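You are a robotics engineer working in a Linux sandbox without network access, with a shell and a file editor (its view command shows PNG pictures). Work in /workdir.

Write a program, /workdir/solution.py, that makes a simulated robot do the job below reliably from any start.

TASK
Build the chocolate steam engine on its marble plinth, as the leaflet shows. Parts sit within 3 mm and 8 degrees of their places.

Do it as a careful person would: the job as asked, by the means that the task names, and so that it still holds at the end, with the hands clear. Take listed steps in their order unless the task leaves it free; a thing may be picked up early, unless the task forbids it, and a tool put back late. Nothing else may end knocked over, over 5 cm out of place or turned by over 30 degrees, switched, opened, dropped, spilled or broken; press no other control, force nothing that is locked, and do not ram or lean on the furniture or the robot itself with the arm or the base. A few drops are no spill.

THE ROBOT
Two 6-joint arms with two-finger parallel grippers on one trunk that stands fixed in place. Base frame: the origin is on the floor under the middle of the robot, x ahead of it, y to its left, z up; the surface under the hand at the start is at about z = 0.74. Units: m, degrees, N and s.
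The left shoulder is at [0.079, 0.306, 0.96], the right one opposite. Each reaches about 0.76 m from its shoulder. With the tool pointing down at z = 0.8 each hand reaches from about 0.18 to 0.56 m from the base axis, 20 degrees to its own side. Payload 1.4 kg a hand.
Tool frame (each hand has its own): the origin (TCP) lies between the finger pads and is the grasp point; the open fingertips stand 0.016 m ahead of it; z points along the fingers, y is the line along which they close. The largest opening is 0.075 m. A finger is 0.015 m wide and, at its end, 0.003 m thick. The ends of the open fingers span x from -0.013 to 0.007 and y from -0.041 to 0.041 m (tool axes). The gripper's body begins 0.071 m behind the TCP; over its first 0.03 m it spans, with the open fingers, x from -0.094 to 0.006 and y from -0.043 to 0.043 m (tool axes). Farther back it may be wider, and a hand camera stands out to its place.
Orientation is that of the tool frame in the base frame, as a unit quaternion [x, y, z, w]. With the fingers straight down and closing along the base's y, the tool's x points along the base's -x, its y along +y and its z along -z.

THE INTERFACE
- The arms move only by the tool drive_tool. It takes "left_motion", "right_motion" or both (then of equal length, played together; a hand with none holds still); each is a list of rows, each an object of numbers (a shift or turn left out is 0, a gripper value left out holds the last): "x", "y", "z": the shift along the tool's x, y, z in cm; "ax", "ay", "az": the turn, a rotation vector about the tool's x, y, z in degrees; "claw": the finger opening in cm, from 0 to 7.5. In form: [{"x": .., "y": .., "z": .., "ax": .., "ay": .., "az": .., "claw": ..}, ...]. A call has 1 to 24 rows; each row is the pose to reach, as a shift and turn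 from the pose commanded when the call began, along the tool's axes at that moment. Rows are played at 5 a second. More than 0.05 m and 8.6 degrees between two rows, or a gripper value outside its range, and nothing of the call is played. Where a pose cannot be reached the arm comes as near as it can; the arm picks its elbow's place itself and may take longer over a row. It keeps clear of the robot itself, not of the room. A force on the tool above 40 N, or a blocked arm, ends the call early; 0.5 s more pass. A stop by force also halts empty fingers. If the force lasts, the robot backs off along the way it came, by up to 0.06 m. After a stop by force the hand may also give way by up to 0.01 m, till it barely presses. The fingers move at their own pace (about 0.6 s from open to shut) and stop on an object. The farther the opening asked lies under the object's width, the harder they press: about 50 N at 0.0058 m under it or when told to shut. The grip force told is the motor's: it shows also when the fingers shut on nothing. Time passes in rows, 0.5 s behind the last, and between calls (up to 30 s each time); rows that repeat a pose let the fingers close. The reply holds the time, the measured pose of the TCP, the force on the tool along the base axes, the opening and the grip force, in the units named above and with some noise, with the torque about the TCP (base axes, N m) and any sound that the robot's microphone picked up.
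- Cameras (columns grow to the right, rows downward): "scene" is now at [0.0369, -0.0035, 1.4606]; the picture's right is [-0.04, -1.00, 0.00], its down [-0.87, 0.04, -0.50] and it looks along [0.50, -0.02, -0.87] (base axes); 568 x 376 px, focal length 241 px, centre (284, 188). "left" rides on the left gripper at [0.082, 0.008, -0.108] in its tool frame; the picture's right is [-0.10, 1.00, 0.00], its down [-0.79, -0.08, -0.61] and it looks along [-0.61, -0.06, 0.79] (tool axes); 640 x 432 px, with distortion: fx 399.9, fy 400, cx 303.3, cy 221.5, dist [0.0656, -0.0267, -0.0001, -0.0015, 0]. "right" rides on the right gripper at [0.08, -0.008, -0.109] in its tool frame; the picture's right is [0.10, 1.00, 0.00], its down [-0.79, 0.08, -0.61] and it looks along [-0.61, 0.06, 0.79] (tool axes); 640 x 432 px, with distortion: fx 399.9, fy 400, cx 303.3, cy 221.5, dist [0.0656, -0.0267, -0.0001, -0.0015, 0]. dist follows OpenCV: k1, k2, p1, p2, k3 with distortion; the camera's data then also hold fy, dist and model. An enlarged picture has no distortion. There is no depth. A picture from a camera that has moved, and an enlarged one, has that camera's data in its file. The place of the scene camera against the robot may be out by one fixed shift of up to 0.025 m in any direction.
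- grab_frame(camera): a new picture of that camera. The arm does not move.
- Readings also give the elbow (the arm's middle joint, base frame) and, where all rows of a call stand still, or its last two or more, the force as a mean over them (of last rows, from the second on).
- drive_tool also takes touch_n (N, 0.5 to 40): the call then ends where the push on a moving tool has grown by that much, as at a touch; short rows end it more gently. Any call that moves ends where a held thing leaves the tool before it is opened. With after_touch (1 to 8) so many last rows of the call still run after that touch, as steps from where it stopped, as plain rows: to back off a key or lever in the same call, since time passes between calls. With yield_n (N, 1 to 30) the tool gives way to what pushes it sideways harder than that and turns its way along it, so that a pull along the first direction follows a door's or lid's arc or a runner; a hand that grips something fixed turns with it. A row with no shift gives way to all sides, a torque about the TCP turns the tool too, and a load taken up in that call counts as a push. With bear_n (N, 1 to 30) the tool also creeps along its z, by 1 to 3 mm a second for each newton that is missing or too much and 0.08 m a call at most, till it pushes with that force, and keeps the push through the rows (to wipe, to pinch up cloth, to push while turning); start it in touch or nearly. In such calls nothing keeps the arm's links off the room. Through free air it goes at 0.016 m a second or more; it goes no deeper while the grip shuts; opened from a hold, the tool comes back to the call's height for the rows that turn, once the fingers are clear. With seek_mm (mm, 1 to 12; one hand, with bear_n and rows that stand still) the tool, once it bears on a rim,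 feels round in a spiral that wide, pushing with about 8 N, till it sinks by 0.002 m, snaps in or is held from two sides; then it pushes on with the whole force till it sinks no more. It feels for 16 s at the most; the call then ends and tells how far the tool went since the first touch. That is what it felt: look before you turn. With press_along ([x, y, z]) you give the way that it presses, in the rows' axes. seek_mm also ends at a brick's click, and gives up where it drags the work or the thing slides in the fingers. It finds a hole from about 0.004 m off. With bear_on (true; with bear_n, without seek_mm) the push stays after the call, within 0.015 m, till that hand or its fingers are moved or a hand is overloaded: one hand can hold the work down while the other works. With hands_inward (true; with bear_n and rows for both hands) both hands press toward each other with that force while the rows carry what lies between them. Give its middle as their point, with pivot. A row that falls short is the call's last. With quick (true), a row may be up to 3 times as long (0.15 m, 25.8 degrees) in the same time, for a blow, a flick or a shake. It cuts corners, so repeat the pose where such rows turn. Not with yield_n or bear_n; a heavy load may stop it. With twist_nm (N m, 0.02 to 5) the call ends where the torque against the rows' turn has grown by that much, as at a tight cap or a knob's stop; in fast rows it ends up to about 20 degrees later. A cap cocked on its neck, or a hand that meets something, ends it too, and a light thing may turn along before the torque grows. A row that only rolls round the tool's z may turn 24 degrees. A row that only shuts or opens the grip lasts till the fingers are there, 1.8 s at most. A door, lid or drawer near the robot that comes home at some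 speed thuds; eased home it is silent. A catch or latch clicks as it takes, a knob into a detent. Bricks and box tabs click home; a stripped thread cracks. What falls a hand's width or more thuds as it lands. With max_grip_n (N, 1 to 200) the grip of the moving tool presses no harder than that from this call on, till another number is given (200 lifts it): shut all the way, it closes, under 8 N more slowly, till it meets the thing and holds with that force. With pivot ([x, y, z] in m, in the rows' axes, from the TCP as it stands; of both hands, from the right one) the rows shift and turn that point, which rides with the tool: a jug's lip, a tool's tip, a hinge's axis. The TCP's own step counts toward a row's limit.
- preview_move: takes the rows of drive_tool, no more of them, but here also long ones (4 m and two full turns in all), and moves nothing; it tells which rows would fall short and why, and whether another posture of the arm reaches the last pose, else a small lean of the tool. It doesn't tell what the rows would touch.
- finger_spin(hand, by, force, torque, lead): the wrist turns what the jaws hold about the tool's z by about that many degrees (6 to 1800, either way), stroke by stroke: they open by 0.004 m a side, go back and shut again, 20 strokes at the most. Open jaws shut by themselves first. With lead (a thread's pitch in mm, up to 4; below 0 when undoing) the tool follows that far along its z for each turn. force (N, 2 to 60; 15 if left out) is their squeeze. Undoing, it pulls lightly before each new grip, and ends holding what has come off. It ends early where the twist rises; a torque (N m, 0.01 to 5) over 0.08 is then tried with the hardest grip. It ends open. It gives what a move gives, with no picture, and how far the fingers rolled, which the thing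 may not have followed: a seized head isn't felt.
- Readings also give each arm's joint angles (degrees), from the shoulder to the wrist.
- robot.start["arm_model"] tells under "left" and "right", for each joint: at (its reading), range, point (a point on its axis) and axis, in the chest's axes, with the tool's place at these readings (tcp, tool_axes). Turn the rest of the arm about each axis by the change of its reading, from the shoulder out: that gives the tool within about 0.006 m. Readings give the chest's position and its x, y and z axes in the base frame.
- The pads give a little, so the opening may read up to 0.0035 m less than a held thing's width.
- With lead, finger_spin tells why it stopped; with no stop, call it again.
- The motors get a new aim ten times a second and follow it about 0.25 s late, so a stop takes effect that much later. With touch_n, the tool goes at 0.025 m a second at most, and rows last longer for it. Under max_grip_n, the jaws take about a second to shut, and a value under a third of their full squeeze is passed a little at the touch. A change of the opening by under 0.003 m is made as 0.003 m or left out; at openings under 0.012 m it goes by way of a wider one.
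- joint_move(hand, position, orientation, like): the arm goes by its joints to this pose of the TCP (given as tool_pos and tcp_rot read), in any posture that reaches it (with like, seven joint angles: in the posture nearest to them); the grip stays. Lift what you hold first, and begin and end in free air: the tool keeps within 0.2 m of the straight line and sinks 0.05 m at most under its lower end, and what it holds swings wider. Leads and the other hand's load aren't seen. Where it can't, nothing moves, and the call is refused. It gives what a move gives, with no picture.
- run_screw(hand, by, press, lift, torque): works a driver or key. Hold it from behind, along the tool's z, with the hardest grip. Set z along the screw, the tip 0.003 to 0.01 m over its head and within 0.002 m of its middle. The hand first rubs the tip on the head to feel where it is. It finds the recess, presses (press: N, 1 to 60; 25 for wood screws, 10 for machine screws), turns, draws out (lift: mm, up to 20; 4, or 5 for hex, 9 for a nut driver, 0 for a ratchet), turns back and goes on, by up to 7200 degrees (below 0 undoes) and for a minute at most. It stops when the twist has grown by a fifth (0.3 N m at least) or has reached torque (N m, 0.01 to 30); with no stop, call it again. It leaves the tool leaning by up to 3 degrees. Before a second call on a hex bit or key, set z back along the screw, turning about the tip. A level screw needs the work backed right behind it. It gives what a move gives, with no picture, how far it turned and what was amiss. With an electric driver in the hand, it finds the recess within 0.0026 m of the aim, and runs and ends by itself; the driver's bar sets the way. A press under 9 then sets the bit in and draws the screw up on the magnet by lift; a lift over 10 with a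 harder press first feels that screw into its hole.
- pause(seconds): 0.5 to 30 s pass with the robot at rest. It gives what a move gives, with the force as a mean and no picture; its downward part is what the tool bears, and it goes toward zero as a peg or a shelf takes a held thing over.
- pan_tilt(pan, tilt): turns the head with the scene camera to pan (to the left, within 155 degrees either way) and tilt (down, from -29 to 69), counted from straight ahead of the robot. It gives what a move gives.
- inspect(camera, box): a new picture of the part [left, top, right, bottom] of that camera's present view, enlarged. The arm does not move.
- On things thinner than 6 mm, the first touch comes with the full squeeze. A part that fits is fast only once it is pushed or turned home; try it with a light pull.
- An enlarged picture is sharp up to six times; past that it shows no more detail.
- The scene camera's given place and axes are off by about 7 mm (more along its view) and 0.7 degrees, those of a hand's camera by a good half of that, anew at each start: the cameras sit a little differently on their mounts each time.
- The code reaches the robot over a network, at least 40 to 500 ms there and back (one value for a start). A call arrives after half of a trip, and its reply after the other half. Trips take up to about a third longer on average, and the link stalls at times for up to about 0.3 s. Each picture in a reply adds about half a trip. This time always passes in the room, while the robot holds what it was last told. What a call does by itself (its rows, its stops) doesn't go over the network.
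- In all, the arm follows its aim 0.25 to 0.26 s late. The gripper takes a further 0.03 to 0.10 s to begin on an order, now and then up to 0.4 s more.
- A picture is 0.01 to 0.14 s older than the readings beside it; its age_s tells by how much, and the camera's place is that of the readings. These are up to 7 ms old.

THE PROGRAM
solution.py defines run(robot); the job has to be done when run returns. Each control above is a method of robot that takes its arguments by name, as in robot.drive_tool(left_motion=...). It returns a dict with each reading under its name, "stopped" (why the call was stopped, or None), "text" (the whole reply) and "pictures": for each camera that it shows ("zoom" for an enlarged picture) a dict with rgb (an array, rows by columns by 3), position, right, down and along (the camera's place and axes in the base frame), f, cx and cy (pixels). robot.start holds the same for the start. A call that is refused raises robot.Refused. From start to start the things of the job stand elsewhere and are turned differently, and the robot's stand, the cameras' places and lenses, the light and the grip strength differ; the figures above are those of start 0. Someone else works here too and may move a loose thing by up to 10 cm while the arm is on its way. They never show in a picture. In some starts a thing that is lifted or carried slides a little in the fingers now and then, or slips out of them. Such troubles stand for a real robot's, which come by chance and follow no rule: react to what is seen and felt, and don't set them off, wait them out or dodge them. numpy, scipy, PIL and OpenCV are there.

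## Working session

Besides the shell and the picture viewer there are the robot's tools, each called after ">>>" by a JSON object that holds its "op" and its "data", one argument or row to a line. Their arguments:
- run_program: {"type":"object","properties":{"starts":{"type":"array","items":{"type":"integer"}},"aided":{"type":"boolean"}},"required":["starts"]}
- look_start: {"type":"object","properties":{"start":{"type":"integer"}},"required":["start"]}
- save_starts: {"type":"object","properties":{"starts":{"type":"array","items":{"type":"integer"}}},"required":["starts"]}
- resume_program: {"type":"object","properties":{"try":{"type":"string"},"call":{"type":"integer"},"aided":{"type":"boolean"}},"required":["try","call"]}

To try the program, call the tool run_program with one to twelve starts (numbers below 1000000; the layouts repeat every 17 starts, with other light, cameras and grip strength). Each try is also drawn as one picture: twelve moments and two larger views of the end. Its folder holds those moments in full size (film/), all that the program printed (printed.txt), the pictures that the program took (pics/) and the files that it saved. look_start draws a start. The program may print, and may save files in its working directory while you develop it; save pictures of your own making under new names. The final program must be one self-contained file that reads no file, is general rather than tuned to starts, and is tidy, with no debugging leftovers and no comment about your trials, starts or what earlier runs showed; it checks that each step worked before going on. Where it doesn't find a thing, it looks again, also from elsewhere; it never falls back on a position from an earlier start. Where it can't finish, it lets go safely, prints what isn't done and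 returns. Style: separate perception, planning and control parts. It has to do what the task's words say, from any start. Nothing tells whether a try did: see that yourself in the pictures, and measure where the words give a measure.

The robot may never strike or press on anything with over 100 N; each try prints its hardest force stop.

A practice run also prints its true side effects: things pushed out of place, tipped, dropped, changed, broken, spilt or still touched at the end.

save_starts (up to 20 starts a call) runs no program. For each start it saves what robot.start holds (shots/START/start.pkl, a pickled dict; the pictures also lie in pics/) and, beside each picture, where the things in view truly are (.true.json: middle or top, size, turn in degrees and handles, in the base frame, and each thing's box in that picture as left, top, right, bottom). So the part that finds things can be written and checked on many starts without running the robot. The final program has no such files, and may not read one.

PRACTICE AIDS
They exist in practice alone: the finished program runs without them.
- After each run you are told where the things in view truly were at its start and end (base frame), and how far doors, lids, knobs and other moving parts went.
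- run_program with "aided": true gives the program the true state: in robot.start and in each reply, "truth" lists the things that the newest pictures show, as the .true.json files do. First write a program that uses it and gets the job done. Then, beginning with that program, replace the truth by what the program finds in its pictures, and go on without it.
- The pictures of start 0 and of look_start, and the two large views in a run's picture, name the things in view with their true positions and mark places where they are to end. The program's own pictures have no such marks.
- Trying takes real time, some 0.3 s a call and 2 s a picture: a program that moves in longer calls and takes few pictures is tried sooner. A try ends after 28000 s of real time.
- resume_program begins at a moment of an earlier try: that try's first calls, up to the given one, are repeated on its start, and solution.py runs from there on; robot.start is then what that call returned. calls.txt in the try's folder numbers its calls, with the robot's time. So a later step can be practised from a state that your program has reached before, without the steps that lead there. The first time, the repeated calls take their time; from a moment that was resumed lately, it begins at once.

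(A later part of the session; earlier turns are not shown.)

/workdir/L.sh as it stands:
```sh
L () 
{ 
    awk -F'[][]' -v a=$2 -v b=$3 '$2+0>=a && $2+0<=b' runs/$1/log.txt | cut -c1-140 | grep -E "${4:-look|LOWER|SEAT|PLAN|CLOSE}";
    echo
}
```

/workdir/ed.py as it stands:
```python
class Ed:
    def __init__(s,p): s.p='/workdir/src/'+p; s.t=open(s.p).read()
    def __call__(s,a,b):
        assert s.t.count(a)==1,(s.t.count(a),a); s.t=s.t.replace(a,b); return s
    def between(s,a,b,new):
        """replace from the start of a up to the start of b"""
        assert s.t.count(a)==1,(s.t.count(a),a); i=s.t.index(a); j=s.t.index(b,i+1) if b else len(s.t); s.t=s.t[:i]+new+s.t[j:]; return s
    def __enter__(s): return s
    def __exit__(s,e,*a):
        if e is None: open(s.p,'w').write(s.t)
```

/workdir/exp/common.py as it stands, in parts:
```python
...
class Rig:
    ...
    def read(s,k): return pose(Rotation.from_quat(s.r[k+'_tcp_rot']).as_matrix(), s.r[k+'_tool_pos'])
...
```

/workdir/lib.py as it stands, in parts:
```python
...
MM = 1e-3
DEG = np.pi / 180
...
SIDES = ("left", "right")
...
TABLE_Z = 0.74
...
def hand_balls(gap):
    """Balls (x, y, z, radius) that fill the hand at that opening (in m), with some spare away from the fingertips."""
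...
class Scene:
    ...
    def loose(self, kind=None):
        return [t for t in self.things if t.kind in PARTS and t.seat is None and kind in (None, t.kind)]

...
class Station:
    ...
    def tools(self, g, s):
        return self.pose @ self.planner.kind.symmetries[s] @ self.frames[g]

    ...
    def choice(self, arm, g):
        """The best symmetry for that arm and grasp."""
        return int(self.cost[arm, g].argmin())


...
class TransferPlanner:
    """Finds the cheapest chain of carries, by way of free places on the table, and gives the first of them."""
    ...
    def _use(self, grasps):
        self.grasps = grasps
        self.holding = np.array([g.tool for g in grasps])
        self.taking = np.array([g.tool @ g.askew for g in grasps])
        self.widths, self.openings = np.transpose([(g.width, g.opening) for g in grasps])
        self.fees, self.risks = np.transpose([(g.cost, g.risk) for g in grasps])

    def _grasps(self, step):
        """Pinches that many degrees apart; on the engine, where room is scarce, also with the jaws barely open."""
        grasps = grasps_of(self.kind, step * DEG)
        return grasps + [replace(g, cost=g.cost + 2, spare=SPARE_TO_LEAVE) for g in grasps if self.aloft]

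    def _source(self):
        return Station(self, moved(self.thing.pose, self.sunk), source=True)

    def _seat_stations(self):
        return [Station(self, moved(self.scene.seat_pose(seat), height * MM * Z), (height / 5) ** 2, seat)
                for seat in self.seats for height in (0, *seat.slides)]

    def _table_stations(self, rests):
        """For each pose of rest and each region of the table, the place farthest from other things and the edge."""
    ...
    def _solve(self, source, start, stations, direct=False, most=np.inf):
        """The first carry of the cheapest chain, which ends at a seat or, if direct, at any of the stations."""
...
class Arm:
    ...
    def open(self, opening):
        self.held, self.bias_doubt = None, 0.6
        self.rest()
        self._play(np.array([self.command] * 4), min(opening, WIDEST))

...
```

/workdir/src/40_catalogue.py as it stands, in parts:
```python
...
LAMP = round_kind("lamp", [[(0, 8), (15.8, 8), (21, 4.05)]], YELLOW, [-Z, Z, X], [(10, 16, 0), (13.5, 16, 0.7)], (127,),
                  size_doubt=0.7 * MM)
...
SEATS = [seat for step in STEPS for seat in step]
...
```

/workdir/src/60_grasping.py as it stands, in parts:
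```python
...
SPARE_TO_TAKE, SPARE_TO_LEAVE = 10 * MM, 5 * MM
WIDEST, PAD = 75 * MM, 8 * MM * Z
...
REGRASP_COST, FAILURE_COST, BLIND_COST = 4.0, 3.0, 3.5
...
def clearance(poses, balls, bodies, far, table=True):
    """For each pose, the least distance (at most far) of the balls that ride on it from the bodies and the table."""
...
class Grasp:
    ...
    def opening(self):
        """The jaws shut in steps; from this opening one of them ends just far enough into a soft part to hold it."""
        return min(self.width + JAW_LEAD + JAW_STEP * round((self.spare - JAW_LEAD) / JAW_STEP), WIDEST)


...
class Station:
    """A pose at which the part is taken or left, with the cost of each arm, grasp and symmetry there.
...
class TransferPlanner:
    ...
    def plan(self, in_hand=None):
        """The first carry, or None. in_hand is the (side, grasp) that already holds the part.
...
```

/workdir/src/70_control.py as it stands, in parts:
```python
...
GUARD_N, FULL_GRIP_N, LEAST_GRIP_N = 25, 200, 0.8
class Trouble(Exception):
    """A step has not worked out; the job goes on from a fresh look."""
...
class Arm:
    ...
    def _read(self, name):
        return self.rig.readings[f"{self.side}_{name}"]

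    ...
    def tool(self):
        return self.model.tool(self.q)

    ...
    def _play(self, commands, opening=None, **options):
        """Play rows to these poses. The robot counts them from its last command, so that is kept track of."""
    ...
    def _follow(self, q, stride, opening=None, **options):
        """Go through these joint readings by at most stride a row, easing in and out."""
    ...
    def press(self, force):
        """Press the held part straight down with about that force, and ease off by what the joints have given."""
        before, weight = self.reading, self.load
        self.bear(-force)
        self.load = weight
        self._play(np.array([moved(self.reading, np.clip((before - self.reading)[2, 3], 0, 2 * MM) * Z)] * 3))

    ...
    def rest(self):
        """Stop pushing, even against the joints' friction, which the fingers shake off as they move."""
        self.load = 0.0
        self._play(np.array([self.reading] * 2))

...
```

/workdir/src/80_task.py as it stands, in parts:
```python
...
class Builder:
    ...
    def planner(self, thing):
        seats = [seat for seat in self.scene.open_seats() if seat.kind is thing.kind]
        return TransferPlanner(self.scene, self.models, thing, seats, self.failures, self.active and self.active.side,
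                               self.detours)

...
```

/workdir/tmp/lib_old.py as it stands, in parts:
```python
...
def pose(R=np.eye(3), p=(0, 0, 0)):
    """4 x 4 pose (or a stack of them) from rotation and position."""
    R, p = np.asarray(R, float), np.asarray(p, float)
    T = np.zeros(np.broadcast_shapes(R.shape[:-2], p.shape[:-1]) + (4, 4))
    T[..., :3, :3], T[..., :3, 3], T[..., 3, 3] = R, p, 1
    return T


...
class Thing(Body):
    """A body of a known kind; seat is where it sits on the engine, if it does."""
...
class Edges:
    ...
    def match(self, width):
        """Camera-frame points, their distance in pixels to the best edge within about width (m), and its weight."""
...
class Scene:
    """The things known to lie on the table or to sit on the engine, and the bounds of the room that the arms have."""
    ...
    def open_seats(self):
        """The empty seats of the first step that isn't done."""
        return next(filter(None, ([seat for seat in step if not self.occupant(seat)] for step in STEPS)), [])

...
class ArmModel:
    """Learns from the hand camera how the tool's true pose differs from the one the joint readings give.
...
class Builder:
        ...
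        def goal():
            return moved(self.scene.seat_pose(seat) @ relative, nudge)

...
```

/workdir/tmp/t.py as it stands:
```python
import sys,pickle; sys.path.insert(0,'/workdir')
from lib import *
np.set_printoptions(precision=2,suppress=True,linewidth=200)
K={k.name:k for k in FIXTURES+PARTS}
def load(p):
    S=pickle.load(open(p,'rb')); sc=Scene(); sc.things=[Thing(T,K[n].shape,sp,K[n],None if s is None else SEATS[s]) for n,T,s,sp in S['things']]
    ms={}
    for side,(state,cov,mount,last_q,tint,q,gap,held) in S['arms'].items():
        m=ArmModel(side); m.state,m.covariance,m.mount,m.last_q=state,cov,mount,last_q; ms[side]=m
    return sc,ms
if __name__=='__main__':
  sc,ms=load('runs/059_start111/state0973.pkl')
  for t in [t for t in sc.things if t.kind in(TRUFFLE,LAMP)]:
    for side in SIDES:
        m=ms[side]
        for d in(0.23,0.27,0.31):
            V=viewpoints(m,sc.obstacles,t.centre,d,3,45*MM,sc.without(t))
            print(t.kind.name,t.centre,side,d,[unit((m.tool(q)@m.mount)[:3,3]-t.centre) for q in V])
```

```bash
cd /workdir && cat > tmp/u.py <<'E'
import sys,time; __name__='x'; exec(open('tmp/t.py').read())
sc,ms=load('runs/060_start118/state0538.pkl'); models=[ms[s] for s in SIDES]
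lamp=sc.loose(LAMP)[0]; seat=[s for s in SEATS if s.kind is LAMP][0]
pl=TransferPlanner(sc,models,lamp,[seat])
def tstr(T):
    ax=T[:3,2]; return f'({T[0,3]*1e3:.0f},{T[1,3]*1e3:.0f},{T[2,3]*1e3:.0f}) {np.arccos(np.clip(abs(ax[2]),0,1))/DEG:.0f}{"v" if ax[2]<0 else "^"} xup{T[2,0]:.2f}'
rests=list(LAMP.rests(LAMP.downs,30*DEG)); print([len(r) for r in rests],len(LAMP.symmetries))
for step,rs in ((15,rests[:1]),(5,rests[:1]),(15,rests),(5,rests)):
    t0=time.time()
    pl._use(pl._grasps(step)); src=pl._source(); st=pl._seat_stations()+pl._table_stations(np.concatenate(rs))
    n=[0]; old=pl._cheapest
    last=[None]
    def ch(*a): n[0]+=1; last[0]=old(*a); return last[0]
    pl._cheapest=ch
    p=pl._solve(src,None,st); del pl._cheapest
    print(step,len(rs),p and round(p.cost,1),'iters',n[0],round(time.time()-t0,1))
    for o,g,arm,k,c,_,_ in last[0]:
        print('   ',SIDES[arm],k,round(float(c),1),'from',tstr((o or src).tools(np.array([k]),np.array([(o or src).choice(arm,k)]))[0]),round(float((o or src).best[arm,k]),1),'to',tstr(g.tools(np.array([k]),np.array([g.choice(arm,k)]))[0]),round(float(g.best[arm,k]),1),'fee',round(g.fee,1),'part',tstr(g.pose))
E
python3 -c "exec(open('tmp/u.py').read())"; sed -n 20,75p src/40_catalogue.py; sed -n 220,245p src/40_catalogue.py
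```

```text
[1, 1, 12] 24
15 1 None iters 23 1.0
    left 0 inf from (357,-283,737) 1^ xup0.00 inf to (600,29,808) 0^ xup-0.00 inf fee 0.0 part (599,29,811) 0^ xup-0.00
5 1 None iters 29 2.1
    left 0 inf from (357,-283,737) 1^ xup0.00 inf to (600,29,808) 0^ xup-0.00 inf fee 0.0 part (599,29,811) 0^ xup-0.00
15 3 40.0 iters 161 6.9
    right 36 40.0 from (357,-283,759) 1v xup-0.01 0.3 to (530,-328,765) 0v xup-0.00 0.0 fee 4.5 part (530,-329,746) 0^ xup0.00
    right 104 35.0 from (519,-329,767) 60v xup-0.87 12.8 to (435,-509,759) 30v xup0.50 0.5 fee 6.0 part (445,-491,748) 90^ xup-1.00
    right 16 13.6 from (437,-504,760) 30v xup-0.50 0.5 to (600,18,830) 60v xup0.86 11.2 fee 0.6 part (599,29,815) 0^ xup-0.00
5 3 23.5 iters 135 8.9
    right 43 23.5 from (362,-276,760) 34v xup0.57 1.4 to (520,-329,762) 55v xup-0.82 1.5 fee 6.5 part (540,-329,754) 90^ xup-1.00
    right 48 13.5 from (525,-329,766) 30v xup-0.50 0.4 to (600,18,830) 60v xup0.86 11.2 fee 0.6 part (599,29,815) 0^ xup-0.00
def walls(length, width, thickness, heights, material, middle=0.0):
    x, y = length / 2, width / 2
    ends = [block(np.add(middle, mirrored(s, x - thickness, x)), (-y, y), heights, material) for s in BOTH]
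    return ends + [block(span(middle, length), mirrored(s, y - thickness, y), heights, material) for s in BOTH]


def plinth_shape():
    pieces = [block(span(0, 250), span(0, 109.8), (0, 17.8), WHITE),
              block((108.8, 118.1), span(0, 59.3), (26, 40), RED)]
    pieces += [block(span(30.17 * (k - 3.5), 11.4), span(0, 80), (17.8, 20.8), MILK) for k in range(8)]
    pieces += [block(span(0, 236.2), span(22.6 * s, 7.4), (20.8, 24.9), DARK) for s in BOTH]
    for x in (slot + 8.4 * s for slot in AXLES for s in BOTH):
        outline = [(17.8, x - 3.15), (43.2, x - 3.15), (46.9, x), (43.2, x + 3.15), (17.8, x + 3.15)]
        pieces.append(prism(outline, span(0, 34.5), 1, DARK))
    for x in PILLARS:
        pieces += [block(span(x, 15.7), span(0, 27.7), (17.8, 61), DARK), peg(x, 61, 69, 4.3)]
    return Shape(pieces)


def wheelset_shape():
    pieces = [turned([(-18.8, 4.3), (18.8, 4.3)], DARK, axis=1, n=16)]
    for s in BOTH:
        pieces += [turned([(18.8 * s, 17), (25.2 * s, 17)], RED, axis=1, n=32),
                   turned([(25.2 * s, 4.9), (25.6 * s, 4.9)], GOLD, axis=1, n=12)]
    return Shape(pieces, Y)


def footplate_shape():
    pads = [((-67.7, -40.5), span(0, 22.3)), ((-20.4, 6.8), span(0, 22.3)), ((26.4, 37), (8, 19.65)),
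            ((37, 59.4), span(0, 39.3)), ((71, 95.1), span(0, 45.3))]
    pieces = [block((-98.8, 101), span(0, 54), (0, 8.9), DARK), block((-101.1, -98.8), span(0, 54), (0, 8.9), RED),
              peg(-89.6, 8.9, 18, 3.7)]
    return Shape(pieces + [block(x, y, (8.9, 15.1), CREAM, bevel=1.5) for x, y in pads])


def boiler_shape():
    axis = dict(at=(0, 0, 26.3), axis=0, n=32)
    pieces = [turned([(-46, 19.7), (-44.8, 20.95), (44.8, 20.95), (46, 19.7)], MILK, **axis),
              turned([(-46.9, 16.9), (-45, 16.9)], DARK, **axis), *walls(83.5, 30.8, 3.5, (0, 11.5), MILK, -0.55)]
    pieces += [turned([(x - 1.55, 21.25), (x + 1.55, 21.25)], GOLD, **axis) for x in (-18, 12.2, 41.3)]
    for x in BOILER_PEGS:
        pieces += [turned([(40, 9.5), (48, 9.5)], MILK, (x, 0, 0), n=16), peg(x, 48, 57, 3.7)]
    return Shape(pieces)


def cab_shape():
    pieces = walls(42.2, 48.2, 3.75, (0, 29.9), RED) + walls(42.2, 48.2, 3.75, (47.3, 56), RED)
    for s, t in itertools.product(BOTH, BOTH):
        pieces += [block(mirrored(s, 17.35, 21.1), mirrored(t, 14.4, 24.1), (29.9, 47.3), RED),
                   block(mirrored(s, 12.4, 21.1), mirrored(t, 20.35, 24.1), (29.9, 47.3), RED)]
    return Shape(pieces)


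def bunker_shape():
    return Shape(walls(32.1, 53.1, 3.25, (0, 24), MILK) + [block(span(0, 31), span(0, 52), (7, 13), MILK),
                                                             block(span(0, 31), span(0, 2.4), (13, 19.4), MILK)])
    play: tuple = CLOSE_PLAY
    tight: tuple = (0, 0, 0)
    steep: float = 0.55


STEPS = [[Seat(WHEELSET, PLINTH, (x, 0, 42), 20, tight=(0, 1, 0)) for x in AXLES],
         [Seat(FOOTPLATE, PLINTH, (-4.1, 0, 61), 8)],
         [Seat(BOILER, FOOTPLATE, (-29.85, 0, 8.9), 6.5)],
         [Seat(BUNKER, FOOTPLATE, (83.1, 0, 8.9), 6.5), Seat(CAB, FOOTPLATE, (43, 0, 8.9), 6.5)],
         [Seat(LAMP, FOOTPLATE, (-89.6, 0, 8.9), 9.1, (4, 7))]
         + [Seat(kind, BOILER, (x, 0, 48), 9, (5,)) for kind, x in zip((FUNNEL, STEAM_DOME, SAND_DOME), BOILER_PEGS)],
         [Seat(TRUFFLE, BUNKER, (0, 12.3 * s, 13), 11, (3, 6, 9, 12, 15), (3, 1.2, 0.3), steep=0.8) for s in BOTH],
         [Seat(ROOF, CAB, (0, 0, 50.2), 6)]]
SEATS = [seat for step in STEPS for seat in step]
FIXTURES = [PLINTH, LEAFLET, BOARD, BOARD]
PARTS = sorted((seat.kind for seat in SEATS), key=lambda kind: -kind.shape.radius)


@dataclass(eq=False)
class Thing(Body):
    """A body of a known kind; seat is where it sits on the engine, if it does."""
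    kind: Kind = None
    seat: Seat = None

    def at(self, T, spread=None):
        return Thing(T, self.shape, spread, self.kind)
```

```bash
cd /workdir && . ./L.sh; L 060_start118 40 112 "." | cut -c1-150 | grep -v "settle"; python3 - <<'E'
import pickle,glob,numpy as np
for r in ('060_start118','030_start33','029_start50'):
  for p in sorted(glob.glob(f'/workdir/runs/{r}/state*.pkl'))[:22:3]:
    S=pickle.load(open(p,'rb'))
    for n,T,s,sp in S['things']:
        if n=='plinth': print(r,p[-8:-4],(T[:3,3]*1e3).round(),round(np.degrees(np.arctan2(T[1,0],T[0,0]))))
E
```

```text
[  41] look6 d=3.9mm 0.7deg sup 0.89  
[  43] travel r q=[46 26 114 -3 -18 -87] miss [-0.1 0.7 1.9] 0.2
[  46] look7 d=0.8mm 0.3deg sup 0.84  
[  46] SLIDE plinth left cost 12.4 w28 (514,47,791) 15v yaw177
[  46] SITE left cost 12.4 w28 [-23.3 23.3] -21 33s
[  48] travel r q=[-38 -30 90 80 0 0] miss [-0.2 -1. -1.] 0.3
[  49] travel l q=[-31 61 44 61 5 -25] miss [-0.7 -0. -1.8] 0.2
[  52] look8 d=1.3mm 0.2deg sup 0.86  
[  53] line miss [0.6 -0.5 1.6] 0.3 F=[4. -3. 1.]
[  56] look9 d=2.1mm 0.2deg sup 0.86  
[  57] line miss [1.2 -0.1 0.1] 0.1 F=[-2. -0. 0.]
[  60] look10 d=0.3mm 0.0deg sup 0.85  
[  61] line miss [0.4 0.8 -1.] 0.2 F=[-1. 0. 0.]
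[  64] CLOSE gap 27.9 F 35.9 moved [0.4 -0.2 -0.3]
[  66] line miss [-10.8 8. 2.7] 3.9 F=[2. -3. -3.]
[  68] line miss [-3.8 2.7 2.5] 1.0 F=[0. -2. -5.]
[  70] OPEN 38.0 gap 38.4 moved [-0.3 -0.6 -0.2]
[  71] line miss [-0.1 -0.2 1.1] 0.1 F=[-0. 0. -1.]
[  72] travel l q=[38 -30 90 80 0 0] miss [0.4 0.3 -1.2] 0.4
[  80] FENCE [np.float64(0.77), np.float64(0.82)]
[  80] SURVEY11 missing ['wheelset']
[  81] travel l q=[-34 38 68 61 8 70] miss [0.9 0.2 -0.3] 0.1
[  84] look12 d=1.6mm 0.2deg sup 0.86  
[  86] travel l q=[-27 32 78 54 -1 -103] miss [-0.2 -0.2 0.3] 0.2
[  89] look13 d=3.5mm 0.3deg sup 0.88  
[  91] travel l q=[-30 7 140 -12 1 104] miss [-0. -0.9 -0.4] 0.1
[  94] look14 d=0.5mm 0.3deg sup 0.91  
[  96] travel l q=[38 -30 90 80 0 0] miss [-0.1 1.4 -1.3] 0.4
[  97] travel r q=[35 55 41 69 4 86] miss [-0. -0.8 0.2] 0.6
[ 100] look15 d=1.5mm 0.5deg sup 0.88  
[ 102] travel r q=[38 51 48 66 3 -106] miss [-0.1 0.9 -1.5] 0.1
[ 105] look16 d=2.8mm 0.3deg sup 0.88  
[ 106] travel r q=[25 50 58 55 24 20] miss [-0.6 -0.1 0.7] 0.2
[ 109] look17 d=1.3mm 0.2deg sup 0.86  
[ 109] PLAN wheelset (334,306,757) 2^ yaw26 -> l cost 0.4/0 w51 seat2 (466,100,786) 0v yaw152 from (333,305,761) 2v yaw-154 0s
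[ 110] travel r q=[-38 -30 90 80 0 0] miss [0.3 0.2 0.5] 0.6
[ 111] travel l q=[1 22 120 38 0 -22] miss [1.8 -0. 1.] 0.6

060_start118 0017 [543.  46. 740.] 177
060_start118 0080 [518.  73. 740.] 152
060_start118 0129 [518.  73. 740.] 152
060_start118 0195 [518.  73. 740.] 152
060_start118 0249 [518.  73. 740.] 152
060_start118 0312 [518.  73. 740.] 152
060_start118 0390 [518.  73. 740.] 152
060_start118 0459 [518.  73. 740.] 152
030_start33 0017 [548.  22. 740.] 175
030_start33 0086 [527.  49. 740.] 151
030_start33 0134 [527.  49. 740.] 151
030_start33 0196 [527.  49. 740.] 151
030_start33 0264 [527.  49. 740.] 151
030_start33 0351 [527.  49. 740.] 151
030_start33 0422 [527.  49. 740.] 151
030_start33 0500 [527.  49. 740.] 151
029_start50 0017 [558.  19. 740.] 175
029_start50 0078 [535.  48. 740.] 151
029_start50 0121 [535.  48. 740.] 151
029_start50 0181 [535.  48. 740.] 151
029_start50 0254 [535.  48. 740.] 151
029_start50 0316 [535.  48. 740.] 151
029_start50 0391 [535.  48. 740.] 151
029_start50 0457 [535.  48. 740.] 151
```

```bash
cd /workdir && grep -h -A2 -E "GAPCHANGE" runs/0[456]*/log.txt | grep -E "GAPCH|STOP|slipped" | cut -c1-130 | head -70; grep -l "left the tool" runs/*/log.txt | wc -l
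```

```text
[ 250] GAPCHANGE drive_tool 40.5 40.1 22.6
[ 123] GAPCHANGE drive_tool 50.8 50.4 6.9
[ 199] GAPCHANGE drive_tool 53.2 52.8 20.8
[ 389] GAPCHANGE drive_tool 32.9 32.2 7.2
[ 404] GAPCHANGE drive_tool 32.2 31.8 7.2
[ 670] GAPCHANGE drive_tool 22.4 11.5 0.0
[ 670] STOP stopped in row 8 (left hand): the held thing left the tool; the commanded pose is now the measured one []
[ 961] GAPCHANGE drive_tool 18.9 0.3 0.0
[ 961] STOP stopped in row 7 (right hand): the held thing left the tool; the commanded pose is now the measured one []
[ 961] TROUBLE the truffle has slipped out of the fingers
[ 988] GAPCHANGE drive_tool 20.6 15.0 5.8
[ 988] TROUBLE the truffle has slipped out of the fingers
[ 245] GAPCHANGE drive_tool 53.0 10.3 0.1
[ 245] STOP stopped in row 7 (left hand): the held thing left the tool; the commanded pose is now the measured one []
[ 245] TROUBLE the footplate has slipped out of the fingers
[1174] GAPCHANGE drive_tool 18.2 15.8 4.6
[ 921] GAPCHANGE drive_tool 46.9 23.5 0.2
[ 921] STOP stopped in row 7 (right hand): the held thing left the tool; the commanded pose is now the measured one []
[ 921] TROUBLE the roof has slipped out of the fingers
[ 231] GAPCHANGE drive_tool 50.3 19.4 0.0
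[ 231] STOP stopped in row 11 (left hand): the held thing left the tool; the commanded pose is now the measured one []
[ 231] TROUBLE the wheelset has slipped out of the fingers
[ 364] GAPCHANGE drive_tool 40.1 39.7 23.7
[ 366] GAPCHANGE drive_tool 39.7 15.4 0.0
[ 366] STOP stopped in row 17 (left hand): the held thing left the tool; the commanded pose is now the measured one []
[ 492] GAPCHANGE drive_tool 49.3 23.4 0.1
[ 492] STOP stopped in row 7 (right hand): the held thing left the tool; the commanded pose is now the measured one []
[ 492] TROUBLE the cab has slipped out of the fingers
[ 644] GAPCHANGE drive_tool 17.1 17.5 9.2
[ 402] GAPCHANGE drive_tool 33.1 31.7 11.3
[ 449] GAPCHANGE drive_tool 32.8 32.3 12.9
[ 636] GAPCHANGE drive_tool 18.9 18.5 2.6
26
```

```bash
cd /workdir && mkdir -p old && rm -rf old/src_c17 && cp -r src old/src_c17 && cat > tmp/e.py <<'E'
exec(open('/workdir/ed.py').read())
with Ed('70_control.py') as R:
    R('''class Rig:''','''class Slip(Trouble):
    """What was between the fingers has left them, or is no longer held as it was."""


class Rig:''')
    R('''    @property
    def point(self):''','''    @property
    def presses(self):
        """Whether the fingers press on something between them."""
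        return self._read("grasp_force") >= LEAST_GRIP_N and self.gap > 2 * MM

    @property
    def point(self):''')
    R('''            if self.held and (self.gap < self.held_gap - 5 * MM or "left the tool" in str(stop)):
                kind, self.held, self.load = self.held.kind, None, 0.0
                raise Trouble(f"the {kind.name} has slipped out of the fingers")
''','''            if "left the tool" in str(stop) or (self.held and self.gap < self.held_gap - 5 * MM):
                name, self.held_gap = self.held.kind.name if self.held else "part", self.gap
                if not self.presses:
                    self.held, self.load = None, 0.0
                raise Slip(f"the {name} has slipped {'in' if self.presses else 'out of'} the fingers")
''')
    R('''        These come to an opening exactly only from some way off, and with no limit on their force.
        """''','''        These narrow only once nothing stands between them. They come to an opening exactly only from some way off,
        and with no limit on their force.
        """''')
    R('''        self._follow(way, (30 if self.held else 40) * MM, opening, **({"max_grip_n": FULL_GRIP_N} if opening else {}))
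''','''        if opening is not None and (last := last_astride(self.model.tool(way), self.gap, opening, self.scene.things)):
            self._follow(way[:last + 1], 20 * MM)
            way = way[last:]
        self._follow(way, (30 if self.held else 40) * MM, opening, **({"max_grip_n": FULL_GRIP_N} if opening else {}))
''')
    R('''                self._play(np.array([self.command] * 4), min(gap, WIDEST))

''','''                self._play(np.array([self.command] * 4), min(gap, WIDEST))
            if self.presses:
                raise Trouble(f"something is caught in the {self.side} hand")

''')
    R('''        """Shut the fingers with at most that force, and no farther than to that gap; tells whether they press."""
        self.rest()
        self._play(np.array([self.command] * 2), stop, max_grip_n=force)
''','''        """Shut the fingers with at most that force, and no farther than to that gap; tells whether they press.

        A part may seem to slip as it settles between the pads.
        """
        self.rest()
        with contextlib.suppress(Slip):
            self._play(np.array([self.command] * 2), stop, max_grip_n=force)
''')
    R('''        return self._read("grasp_force") >= LEAST_GRIP_N

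''','''        return self.presses

''')
with Ed('62_paths.py') as R:
    R('''def clear_above(''','''def last_astride(tools, gap, opening, things):
    """How far along a way of tool poses the fingers have to go before they may narrow from that gap to that opening."""
    if opening >= gap:
        return 0
    swept = np.vstack([hand_balls(width) for width in np.linspace(opening, gap, 4)])
    return int(clearance(tools[:len(tools) // 2 + 1], swept, things, 15 * MM, False).argmax())


def clear_above(''')
with Ed('80_task.py') as R:
    R('''        transfer = self.planner(arm.held).plan((arm.side, grasp))
        if transfer is None:
''','''        transfer = arm.gap > grasp.width - 6 * MM and self.planner(arm.held).plan((arm.side, grasp))
        if not transfer:
''')
    R('''        arm = self.active
        if arm and arm.tool[2, 3] < TABLE_Z + 0.2:
''','''        arm = self.active
        if arm and arm.presses and not arm.held:
            arm.open(arm.gap + SPARE_TO_TAKE)
        if arm and arm.tool[2, 3] < TABLE_Z + 0.2:
''')
with Ed('60_grasping.py') as R:
    R('''    def tools(self, g, s):
''','''    @functools.cached_property
    def onward(self):
        """The station at which a part that was left here is taken again."""
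        return Station(self.planner, self.pose, source=True)

    def tools(self, g, s):
''')
    R('''        leaving = [np.where(final[:, None, None], best + fees, np.inf)]
        for _ in range(0 if final.all() else 3):
            onward = (best + self.fees + self.risks + leaving[-1].min(0)).min((1, 2), keepdims=True)
''','''        again = np.array([station.best if last else station.onward.best for station, last in zip(stations, final)])
        leaving = [np.where(final[:, None, None], best + fees, np.inf)]
        for _ in range(0 if final.all() else 3):
            onward = (again + self.fees + leaving[-1].min(0)).min((1, 2), keepdims=True)
''')
    R('''            here, taking = stations[k], best[k] + self.risks
            if final[k]:
                break
''','''            if final[k]:
                break
            here, taking = stations[k].onward, again[k]
''')
    R('''        stages = [(15, [], REGRASP_COST + 2), (15, rests[:1], 12), (5, rests[:1], 40), (15, rests, np.inf)]
        plans = []
        for step, rests, good_enough in stages if self.seats else stages[-1:]:
''','''        stages = [(15, [], REGRASP_COST + 2), (15, rests[:1], 12), (5, rests[:1], 30), (15, rests, 25), (5, rests, np.inf)]
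        plans = []
        for step, rests, good_enough in stages if self.seats else [(15, rests, np.inf)]:
''')
E
python3 tmp/e.py && python3 build.py && python3 -c "exec(open('tmp/u.py').read())"; cat dry.sh; ls exp
```

```text
[1, 1, 12] 24
15 1 None iters 19 0.7
    left 0 inf from (357,-283,737) 1^ xup0.00 inf to (600,29,808) 0^ xup-0.00 inf fee 0.0 part (599,29,811) 0^ xup-0.00
5 1 None iters 23 1.6
    left 0 inf from (357,-283,737) 1^ xup0.00 inf to (600,29,808) 0^ xup-0.00 inf fee 0.0 part (599,29,811) 0^ xup-0.00
15 3 None iters 136 5.6
    left 0 inf from (357,-283,737) 1^ xup0.00 inf to (600,29,808) 0^ xup-0.00 inf fee 0.0 part (599,29,811) 0^ xup-0.00
5 3 23.5 iters 126 8.9
    right 43 23.5 from (362,-276,760) 34v xup0.57 1.4 to (520,-329,762) 55v xup-0.82 1.5 fee 6.5 part (540,-329,754) 90^ xup-1.00
    right 48 13.5 from (525,-329,766) 30v xup-0.50 1.1 to (600,18,830) 60v xup0.86 11.2 fee 0.6 part (599,29,815) 0^ xup-0.00
#!/bin/bash
# dry.sh "[starts a]" "[starts b]" only
cd /workdir
for k in 1 2; do timeout 560 python3 -c "import sys; sys.path.insert(0,'/workdir')
from sim import *
for s in ${!k}: dry(s,${3:-None})" > tmp/o$k 2>&1 & done; wait; cat tmp/o1 tmp/o2
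common.py
creep.py
dbg.py
dragtest.py
e1.py
e2.py
e3.py
e4.py
e5.py
e6.py
e7.py
e_knock.py
e_stop.py
few.py
joints.py
resume.py
resume_rec.py
```

```bash
cd /workdir && cat build.py; cat old/src_c17/*.py > /dev/null; sed -n 1,30p lib.py | head -40
```

```text
"""build.py [main.py] : concatenate src/*.py (+ an experiment) into solution.py; lib.py is always the plain library."""
import sys,glob
parts=''.join(open(f).read() for f in sorted(glob.glob('/workdir/src/*.py')))
open('/workdir/lib.py','w').write(parts)
extra=''.join('\n\n'+open(f).read() for f in sys.argv[1:])
open('/workdir/solution.py','w').write(parts+extra)
"""Builds the chocolate steam engine on its marble plinth.

Perception fits solid models of the parts to the edges in the cameras' pictures, and learns the arms' errors from the
hand cameras. Planning picks arm, grasp and free ways, with regrasps on the table where one carry won't do. Control
moves the arms to true poses. The job puts the parts on in the leaflet's order, and checks each of them.
"""
import contextlib
import functools
import itertools
from dataclasses import dataclass, field, replace

import cv2
import numpy as np
from scipy.optimize import least_squares, linprog
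from scipy.spatial.transform import Rotation

MM = 1e-3
DEG = np.pi / 180
X, Y, Z = np.eye(3)


# ======================================================================================
# Geometry
# ======================================================================================

def unit(v):
    v = np.asarray(v, float)
    return v / np.maximum(np.linalg.norm(v, axis=-1, keepdims=True), 1e-12)
```

```bash
cd /workdir && cat old/src_c17/*.py > tmp/lib_old.py && cat > tmp/cmp.py <<'E'
import sys,pickle,glob,time,re; sys.path.insert(0,'/workdir'); sys.path.insert(0,'/workdir/tmp')
import numpy as np, lib, lib_old
def load(L,p):
    K={k.name:k for k in L.FIXTURES+L.PARTS}
    S=pickle.load(open(p,'rb')); sc=L.Scene(); sc.things=[L.Thing(T,K[n].shape,sp,K[n],None if s is None else L.SEATS[s]) for n,T,s,sp in S['things']]
    ms=[]
    for side,(state,cov,mount,last_q,tint,q,gap,held) in S['arms'].items():
        m=L.ArmModel(side); m.state,m.covariance,m.mount,m.last_q=state,cov,mount,last_q; ms.append(m)
    return sc,ms,K,S
def tstr(T): return f'({T[0,3]*1e3:.0f},{T[1,3]*1e3:.0f}) {np.degrees(np.arccos(np.clip(-T[2,2],-1,1))):.0f}'
for run in RUNS:
    for l in open(f'runs/{run}/log.txt'):
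        m=re.match(r'\[ *(\d+)\] PLAN ([a-z ]+) \((-?\d+),(-?\d+),.* table ',l)
        if not m: continue
        p=f'runs/{run}/state{int(m[1]):04d}.pkl'
        if not glob.glob(p): continue
        out=[]
        for L in (lib_old,lib):
            sc,ms,K,S=load(L,p); c=sc.loose(K[m[2]])
            if not c: break
            t=min(c,key=lambda t:np.hypot(t.pose[0,3]*1e3-int(m[3]),t.pose[1,3]*1e3-int(m[4])))
            t0=time.time(); pl=L.TransferPlanner(sc,ms,t,[s for s in sc.open_seats() if s.kind is t.kind],[],S['active']).plan()
            out.append(f'{pl.side[0]} {pl.cost:5.1f} {"seat" if pl.seat else "tab"} {tstr(pl.goal@pl.grasp.tool)} {time.time()-t0:.0f}s' if pl else 'None')
        print(run[-3:],m[1],m[2],' | '.join(out),flush=True)
E
(timeout 500 python3 -c "RUNS=['059_start%d'%k for k in range(110,118)]; exec(open('tmp/cmp.py').read())" > tmp/o1 2>&1 &  timeout 500 python3 -c "RUNS=['060_start%d'%k for k in (120,121,122,123,124,125)]; exec(open('tmp/cmp.py').read())" > tmp/o2 2>&1; wait); cat tmp/o1 tmp/o2
```

```text
110 45 wheelset l   6.1 tab (536,329) 15 2s | l   6.1 tab (536,329) 15 2s
110 327 boiler l  10.5 tab (404,496) 52 5s | l  10.5 tab (404,496) 52 4s
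110 414 bunker r   5.1 tab (410,14) 0 1s | r   5.1 tab (410,14) 0 1s
110 558 lamp r  14.4 tab (436,38) 42 98s | r  14.4 tab (436,38) 42 67s
111 147 wheelset l   7.8 tab (366,-18) 45 1s | l   7.8 tab (366,-18) 45 2s
111 544 steam dome r   9.6 tab (434,-75) 50 3s | r   9.6 tab (434,-75) 50 4s
111 658 sand dome r  13.6 tab (436,-79) 45 8s | r  13.6 tab (436,-79) 45 5s
111 773 truffle r   7.6 tab (439,16) 0 4s | r   7.6 tab (439,16) 0 3s
112 220 footplate l  12.1 tab (373,322) 36 3s | l  12.1 tab (373,322) 36 3s
112 407 cab r  23.2 tab (537,-487) 66 5s | r  23.2 tab (537,-487) 66 5s
112 474 cab r  12.8 tab (537,-500) 66 2s | r  12.8 tab (537,-500) 66 3s
112 563 lamp r   8.3 tab (407,237) 45 2s | r   8.3 tab (407,237) 45 1s
113 89 wheelset l   6.1 tab (557,129) 30 2s | l   6.1 tab (557,129) 30 2s
113 262 boiler l  10.1 tab (462,356) 61 2s | l  10.1 tab (462,356) 61 3s
115 126 wheelset l   7.2 tab (414,186) 45 2s | l   7.2 tab (414,186) 45 2s
115 288 bunker r   6.9 tab (404,-103) 45 1s | r   6.9 tab (404,-103) 45 1s
115 548 steam dome l   9.2 tab (524,187) 45 3s | l   9.2 tab (524,187) 45 1s
115 783 truffle r  10.2 tab (434,184) 45 7s | r  10.2 tab (434,184) 45 6s
116 107 wheelset l   6.4 tab (379,-98) 15 5s | l   6.4 tab (379,-98) 15 3s
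116 496 lamp r   6.4 tab (410,-100) 0 3s | r   6.4 tab (380,14) 0 1s
117 430 lamp r   6.8 tab (409,16) 15 2s | r   6.8 tab (409,16) 15 2s
120 244 boiler l  10.5 tab (464,-40) 52 4s | l  10.5 tab (464,-40) 52 5s
121 266 bunker r  16.3 tab (365,273) 57 4s | r  16.3 tab (365,273) 57 4s
121 619 steam dome r   6.5 tab (379,15) 0 2s | r   6.5 tab (379,15) 0 1s
121 844 truffle r  24.0 tab (377,266) 48 25s | r  24.0 tab (377,266) 48 21s
121 905 truffle r  31.3 tab (440,-159) 6 36s | r  31.1 tab (440,-159) 6 48s
121 934 truffle r  28.6 tab (440,-159) 6 33s | r  28.4 tab (440,-159) 6 29s
121 1128 truffle r  31.1 tab (440,-157) 6 4s | r  31.0 tab (440,-157) 6 12s
121 1236 truffle r  30.9 tab (440,-157) 6 4s | r  30.8 tab (440,-157) 6 13s
122 88 wheelset l   6.4 tab (384,271) 30 2s | l   6.4 tab (384,271) 30 2s
122 268 boiler l   7.1 tab (410,304) 47 4s | l   7.1 tab (410,304) 47 4s
122 769 truffle r   8.7 tab (439,15) 0 8s | r   8.7 tab (439,15) 0 5s
123 196 wheelset l  14.0 tab (439,16) 0 7s | l  14.0 tab (439,16) 0 7s
123 290 footplate l  14.7 tab (407,495) 40 3s | l  14.7 tab (407,495) 40 3s
123 422 bunker r  12.7 tab (419,230) 54 5s | r  12.7 tab (419,230) 54 4s
123 518 cab r   7.9 tab (439,15) 0 1s | r   7.9 tab (439,15) 0 1s
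123 983 truffle r  14.2 tab (440,14) 5 4s | r  14.2 tab (440,14) 5 3s
124 263 boiler l   6.6 tab (441,498) 30 2s | l   6.6 tab (441,498) 30 2s
124 296 boiler l   6.7 tab (447,487) 30 2s | l   6.7 tab (447,487) 30 2s
124 491 lamp r   6.0 tab (380,43) 0 2s | r   6.0 tab (380,43) 0 2s
124 857 roof l  10.3 tab (360,111) 30 1s | l  10.3 tab (360,111) 30 1s
125 387 lamp r  12.5 tab (531,-497) 15 5s | r  12.5 tab (531,-497) 15 4s
125 614 truffle r  10.6 tab (441,-43) 5 11s | r  10.6 tab (441,-43) 5 9s
```

```bash
cd /workdir && grep -E "TROUBLE|STOP|SOUND|SURVEY|PLAN|SEATED|CLOSE|STROKE" runs/060_start121/log.txt | cut -c1-140 | awk -F'[][]' '$2+0>=840 && $2+0<=1330'; echo; grep -E "TROUBLE|STOP|SOUND|SEATED|SLIDE|STRAI|LOWERED|DRIFT|PLAN" runs/060_start123/log.txt | cut -c1-140 | awk -F'[][]' '$2+0>=880'
```

```text
[ 844] SEATED True lamp [0.4 -0.5 0.] 0.2
[ 844] PLAN truffle (785,-290,740) 1^ yaw0 -> r cost 24.0/15 w20 table (377,266,762) 48v yaw-120 from (777,-288,761) 55v yaw123 8s
[ 849] PLAN truffle (783,-289,740) 1^ yaw0 -> r cost 23.6/15 w20 table (376,264,761) 48v yaw-120 from (774,-286,761) 54v yaw124 8s
[ 849] STROKE truffle (783,-289,740) 1^ yaw0 r 714 (775,-287,776) 50v yaw-89 tip [4. 0.1 13.6] q [6.4 81.6 37.6 11.6 -6.9 -88.3] pull [-21.9
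[ 874] PLAN truffle (781,-338,748) 88^ yaw-15 -> None 2s
[ 878] PLAN truffle (784,-337,749) 89^ yaw-18 -> None 2s
[ 878] STROKE truffle (784,-337,749) 89^ yaw-18 r 719 (780,-323,769) 55v yaw-92 tip [4.2 -0.1 11.6] q [3.4 81.3 43.7 0.7 -7.2 -88.7] pull [-
[ 905] PLAN truffle (780,-283,751) 88^ yaw154 -> r cost 39.3/16 w24 table (440,-159,763) 6v yaw90 from (766,-292,760) 53v yaw156 13s
[ 909] PLAN truffle (777,-286,750) 89^ yaw156 -> r cost 35.6/12 w24 table (440,-159,763) 6v yaw90 from (763,-294,759) 52v yaw142 12s
[ 909] STROKE truffle (777,-286,750) 89^ yaw156 r 702 (765,-295,771) 50v yaw-90 tip [5.2 0. 11.6] q [5.7 77.8 46.5 6.5 -6.9 -88.2] pull [-22
[ 934] PLAN truffle (777,-285,750) 88^ yaw156 -> r cost 40.6/13 w24 table (440,-159,763) 6v yaw90 from (763,-293,759) 52v yaw143 12s
[ 938] PLAN truffle (780,-282,750) 89^ yaw156 -> r cost 41.7/14 w24 table (440,-159,763) 6v yaw90 from (766,-291,759) 52v yaw142 4s
[ 958] CLOSE gap 25.3 F 1.8 moved [0.7 -0.1 -0.1]
[ 962] PLAN truffle in hand -> r cost 24.0/0 w26 table (440,-159,762) 7v yaw86 3s
[ 981] PLAN truffle (451,-156,750) 89^ yaw90 -> l cost 6.2/2 w20 seat12 (473,187,851) 45v yaw-89 from (429,-157,756) 44v yaw-177 1s
[1002] CLOSE gap 18.4 F 2.3 moved [-0.3 -0.5 -0.2]
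[1006] PLAN truffle in hand -> l cost 3.1/0 w20 seat12 (473,187,852) 45v yaw-89 0s
[1039] SEATED True truffle [-1.4 -1.1 -0.1] 0.7
[1068] CLOSE gap 18.6 F 1.5 moved [0.1 -0.2 0.1]
[1081] SEATED True truffle [-0.3 1. -0.] 0.2
[1098] PLAN truffle (778,-340,749) 87^ yaw84 -> None 2s
[1107] PLAN truffle (781,-335,750) 89^ yaw108 -> None 2s
[1107] STROKE truffle (781,-335,750) 89^ yaw108 r 715 (777,-321,770) 50v yaw-92 tip [4.2 -0.1 10.6] q [3.5 83.3 35.5 12. -6.9 -88.4] pull [-
[1128] PLAN truffle (773,-337,750) 89^ yaw111 -> r cost 35.1/15 w24 table (440,-157,763) 6v yaw-150 from (767,-324,759) 52v yaw149 3s
[1132] PLAN truffle (774,-334,750) 89^ yaw100 -> None 2s
[1132] STROKE truffle (774,-334,750) 89^ yaw100 r 708 (770,-320,772) 50v yaw-92 tip [4.2 -0.1 11.6] q [3.6 79.7 42.6 8.6 -6.9 -88.3] pull [-
[1153] PLAN truffle (782,-340,749) 89^ yaw98 -> None 2s
[1157] PLAN truffle (785,-337,750) 90^ yaw159 -> None 2s
[1157] STROKE truffle (785,-337,750) 90^ yaw159 r 718 (779,-323,770) 55v yaw-92 tip [4.1 -0.1 11.6] q [3.4 80.8 44.7 0.3 -7.2 -88.6] pull [-
[1182] PLAN truffle (794,-339,750) 89^ yaw103 -> None 2s
[1190] PLAN truffle (793,-342,750) 89^ yaw104 -> None 2s
[1190] STROKE truffle (793,-342,750) 89^ yaw104 r 726 (787,-328,771) 55v yaw-92 tip [4.1 -0.2 11.6] q [3. 84.3 37.2 4.4 -7.2 -88.7] pull [-4
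[1211] PLAN truffle (779,-341,750) 89^ yaw98 -> None 2s
[1215] PLAN truffle (784,-338,750) 90v yaw-147 -> None 2s
[1215] STROKE truffle (784,-338,750) 90v yaw-147 r 716 (778,-328,771) 50v yaw88 tip [4.1 -0.1 11.6] q [-5.8 83.4 35.2 12.3 -0.1 85.8] pull [
[1236] PLAN truffle (773,-336,750) 89^ yaw100 -> r cost 50.9/15 w24 table (440,-157,763) 6v yaw-150 from (766,-324,759) 52v yaw153 3s
[1241] PLAN truffle (771,-340,749) 89^ yaw98 -> r cost 49.6/13 w24 table (440,-157,763) 6v yaw-150 from (764,-327,758) 52v yaw152 3s
[1261] CLOSE gap 23.7 F 4.9 moved [1. -0.8 1.]
[1265] PLAN truffle in hand -> r cost 32.6/0 w25 table (440,-159,762) 10v yaw-161 2s
[1285] PLAN truffle (454,-166,750) 89^ yaw-157 -> l cost 6.9/2 w20 seat11 (497,191,853) 45v yaw-89 from (444,-144,760) 44v yaw114 1s
[1316] STOP stopped in row 2 (left hand): the held thing left the tool; the commanded pose is now the measured one []
[1316] TROUBLE the left arm was stopped: stopped in row 2 (left hand): the held thing left the tool; the commanded pose is now the measured 
[1328] SURVEY231 missing ['truffle']

[ 896] LOWERED True [-0.5 -0.2 0.8] 0.4
[ 902] SEATED True sand dome [-0.4 0.4 0.] 0.2
[ 902] PLAN truffle (518,178,740) 0^ yaw0 -> l cost 5.3/1 w20 seat12 (661,154,852) 30v yaw-71 from (517,174,764) 30v yaw75 0s
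[ 922] PLAN truffle in hand -> l cost 4.4/0 w20 seat12 (661,153,851) 30v yaw-71 0s
[ 960] LOWERED True [1. -0.5 -0.6] 0.2
[ 975] SEATED True truffle [1.7 0.5 0.] 0.1
[ 975] STRAIGHTEN truffle [2.7 1.1 -0.] 2.9
[ 983] SLIDE truffle None
[ 983] STRAIGHTENED truffle [2.2 1.1 -0.] 2.4
[ 983] PLAN truffle (566,-256,746) 1^ yaw0 -> r cost 14.2/0 w20 table (440,14,761) 5v yaw135 from (565,-256,767) 4v yaw-75 4s
[1004] PLAN truffle in hand -> r cost 13.5/0 w20 table (441,13,761) 5v yaw120 3s
[1024] PLAN truffle (441,14,740) 1^ yaw-165 -> l cost 11.6/2 w20 seat11 (678,148,851) 45v yaw125 from (436,21,766) 45v yaw119 1s
[1048] PLAN truffle in hand -> l cost 7.7/0 w20 seat11 (678,148,853) 45v yaw125 0s
[1081] LOWERED True [-0.5 -0.6 0.9] 0.7
[1091] SEATED True truffle [-0.6 1. -0.] 0.0
[1091] STRAIGHTEN truffle [2.2 1.9 -0.] 2.9
[1100] SLIDE truffle None
[1100] STRAIGHTENED truffle [2.1 1.9 -0.] 2.9
[1100] PLAN roof (682,519,747) 3^ yaw148 -> l cost 6.3/1 w48 seat13 (637,117,879) 45v yaw156 from (673,504,767) 42v yaw-122 0s
[1124] PLAN roof in hand -> l cost 7.5/0 w48 seat13 (636,117,877) 46v yaw157 0s
[1139] LOWERED True [0. 0.3 0.2] 0.9
[1145] SEATED True roof [-0.1 -0.6 0.3] 0.6
[1172] SEATED True truffle [1. 1.2 -0.] 0.1
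[1175] SEATED True truffle [0.6 0.4 -0.] 0.2
[1175] STRAIGHTEN truffle [2. 2.5 -0.] 3.2
[1184] SLIDE truffle None
[1184] STRAIGHTENED truffle [2.2 2.2 -0.] 3.1
[1204] SEATED True lamp [0.5 -0. 0.] 0.2
[1207] SEATED True truffle [1.4 1.1 0.] 0.2
[1225] SEATED True truffle [-0.9 0.7 -0.1] 0.1
[1226] DRIFTS whe 0.5 whe 0.8 whe 1.2 foo 0.6 boi 1.1 bun 1.3 cab 0.7 lam 0.9 fun 1.2 ste 1.0 san 1.7 tru 1.9 tru 3.9 roo 0.6
```

```bash
cd /workdir && grep -H DRIFTS runs/05[5-9]*/log.txt runs/060*/log.txt | sed 's/runs\///; s/\/log.txt:\[ *[0-9]*\] DRIFTS//; s/[a-z][a-z][a-z] //g' | cut -c1-100; grep -H STROKE runs/0[3-6]*/log.txt | sed 's/runs\///; s/\/log.txt//' | cut -c1-85 | grep -v start121
```

```text
057_start106 0.8 1.0 0.9 0.5 1.7 0.7 0.6 0.8 1.7 2.1 1.7 1.8
058_start107 0.7 0.8 0.4 0.7 0.6 0.8 0.8 1.3 0.8 1.0 0.9 0.8 1.5 0.9
059_start110 0.8 1.0 0.5 0.8 2.2 0.7 0.6 0.6 1.4 2.0 2.3 0.5 0.9 0.4
059_start111 0.5 1.0 0.7 0.4 0.7 0.7 1.3 0.7 1.0 0.8 0.5 0.9 1.3 1.9
059_start112 0.2 0.4 0.7 0.6 1.3 0.8 0.9 1.0 1.3 1.0 1.3 0.8 1.2 1.4
059_start113 1.1 0.7 0.8 0.4 0.2 0.9 0.8 0.9 0.4 0.9 0.3 1.6 1.3 0.6
059_start114 0.7 1.0 0.7 0.5 0.7 1.4 1.0 1.0 1.6 1.2 1.6 1.0 0.7 0.9
059_start115 0.8 0.5 0.8 1.0 1.4 1.2 1.2 0.8 1.3 1.1 1.1 1.6 1.8 1.8
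059_start116 1.2 0.2 0.8 0.0 1.2 1.9 0.3 0.6 1.2 1.6 1.2 2.3 1.2 0.9
059_start117 0.8 0.7 1.4 0.7 1.1 0.3 0.4 1.3 1.2 1.3 0.8 2.1 0.9 1.2
060_start118 1.4 0.7 0.5 0.3 1.3 1.1 1.2
060_start119 0.7 0.4 1.3 0.1 1.3
060_start120 1.1 0.5 0.5 0.7 0.8 0.8 1.1 1.5 1.3 1.1 0.7 1.7 1.3 1.6
060_start121 1.2 0.5 0.9 1.2 1.5 1.5 1.5 1.7 0.9 1.0 1.4 1.1 1.0 2.0
060_start122 0.6 0.5 0.7 1.0 1.0 1.1 0.9 0.9 1.8 1.0 1.0 1.3
060_start123 0.5 0.8 1.2 0.6 1.1 1.3 0.7 0.9 1.2 1.0 1.7 1.9 3.9 0.6
060_start124 1.2 0.3 0.6 0.5 0.5 0.6 0.7 1.2 0.5 0.9 0.8 1.6 2.1 1.8
060_start125 0.9 0.8 0.9 0.6 1.0 0.6 0.8 0.8 0.8 1.3 1.8 1.3 1.1 1.6
030_start19:[ 794] STROKE truffle (772,-298,740) 2^ yaw-0 r 713 (764,-296,775) 50v ya
030_start19:[ 821] STROKE truffle (775,-299,740) 6^ yaw-0 r 717 (769,-301,775) 50v ya
030_start19:[ 848] STROKE truffle (771,-299,740) 1^ yaw-0 r 712 (764,-297,775) 50v ya
030_start24:[ 952] STROKE truffle (791,-388,740) 1^ yaw-0 r 736 (782,-385,773) 60v ya
030_start31:[ 936] STROKE truffle (502,73,827) 3^ yaw70 r 505 (495,75,866) 30v yaw89 
030_start33:[ 909] STROKE roof (804,225,742) 1^ yaw15 r 736 (804,227,769) 65v yaw-96 
030_start34:[ 717] STROKE sand dome (709,-20,740) 1^ yaw0 r 705 (698,-24,770) 50v yaw
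030_start34:[ 741] STROKE sand dome (711,-17,740) 1^ yaw0 r 708 (706,-22,769) 45v yaw
030_start34:[ 772] STROKE sand dome (709,-17,740) 1^ yaw0 r 706 (698,-21,769) 50v yaw
042_start24:[ 932] STROKE truffle (791,-390,741) 2^ yaw141 r 737 (782,-387,774) 60v y
042_start57:[1025] STROKE cab (511,-30,763) 84^ yaw-82 r 520 (533,-47,799) 30v yaw-11
042_start61:[ 411] STROKE cab (824,-168,739) 2^ yaw159 r 777 (799,-175,801) 75v yaw10
048_start102:[ 658] STROKE sand dome (699,-22,740) 1^ yaw0 r 704 (689,-25,770) 50v ya
048_start102:[ 682] STROKE sand dome (699,-21,740) 1^ yaw0 r 704 (689,-24,770) 50v ya
048_start102:[ 706] STROKE sand dome (699,-20,740) 1^ yaw0 r 704 (689,-24,770) 50v ya
048_start104:[ 315] STROKE bunker (767,-134,742) 6^ yaw67 r 720 (768,-132,774) 55v ya
048_start104:[1046] STROKE truffle (781,-283,740) 2^ yaw-0 r 714 (774,-281,775) 50v y
048_start104:[1202] STROKE truffle (797,-324,748) 89^ yaw14 r 727 (787,-310,768) 55v 
048_start104:[1232] STROKE truffle (795,-325,748) 88^ yaw18 r 725 (785,-311,769) 55v 
048_start104:[1263] STROKE truffle (795,-325,748) 88^ yaw18 r 725 (785,-312,769) 55v 
048_start104:[1296] STROKE truffle (797,-328,749) 89^ yaw16 r 727 (786,-314,770) 55v 
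048_start104:[1326] STROKE truffle (796,-329,748) 90^ yaw10 r 727 (787,-315,768) 55v 
059_start112:[ 452] STROKE cab (820,-167,737) 3^ yaw159 r 776 (794,-175,798) 75v yaw1
```

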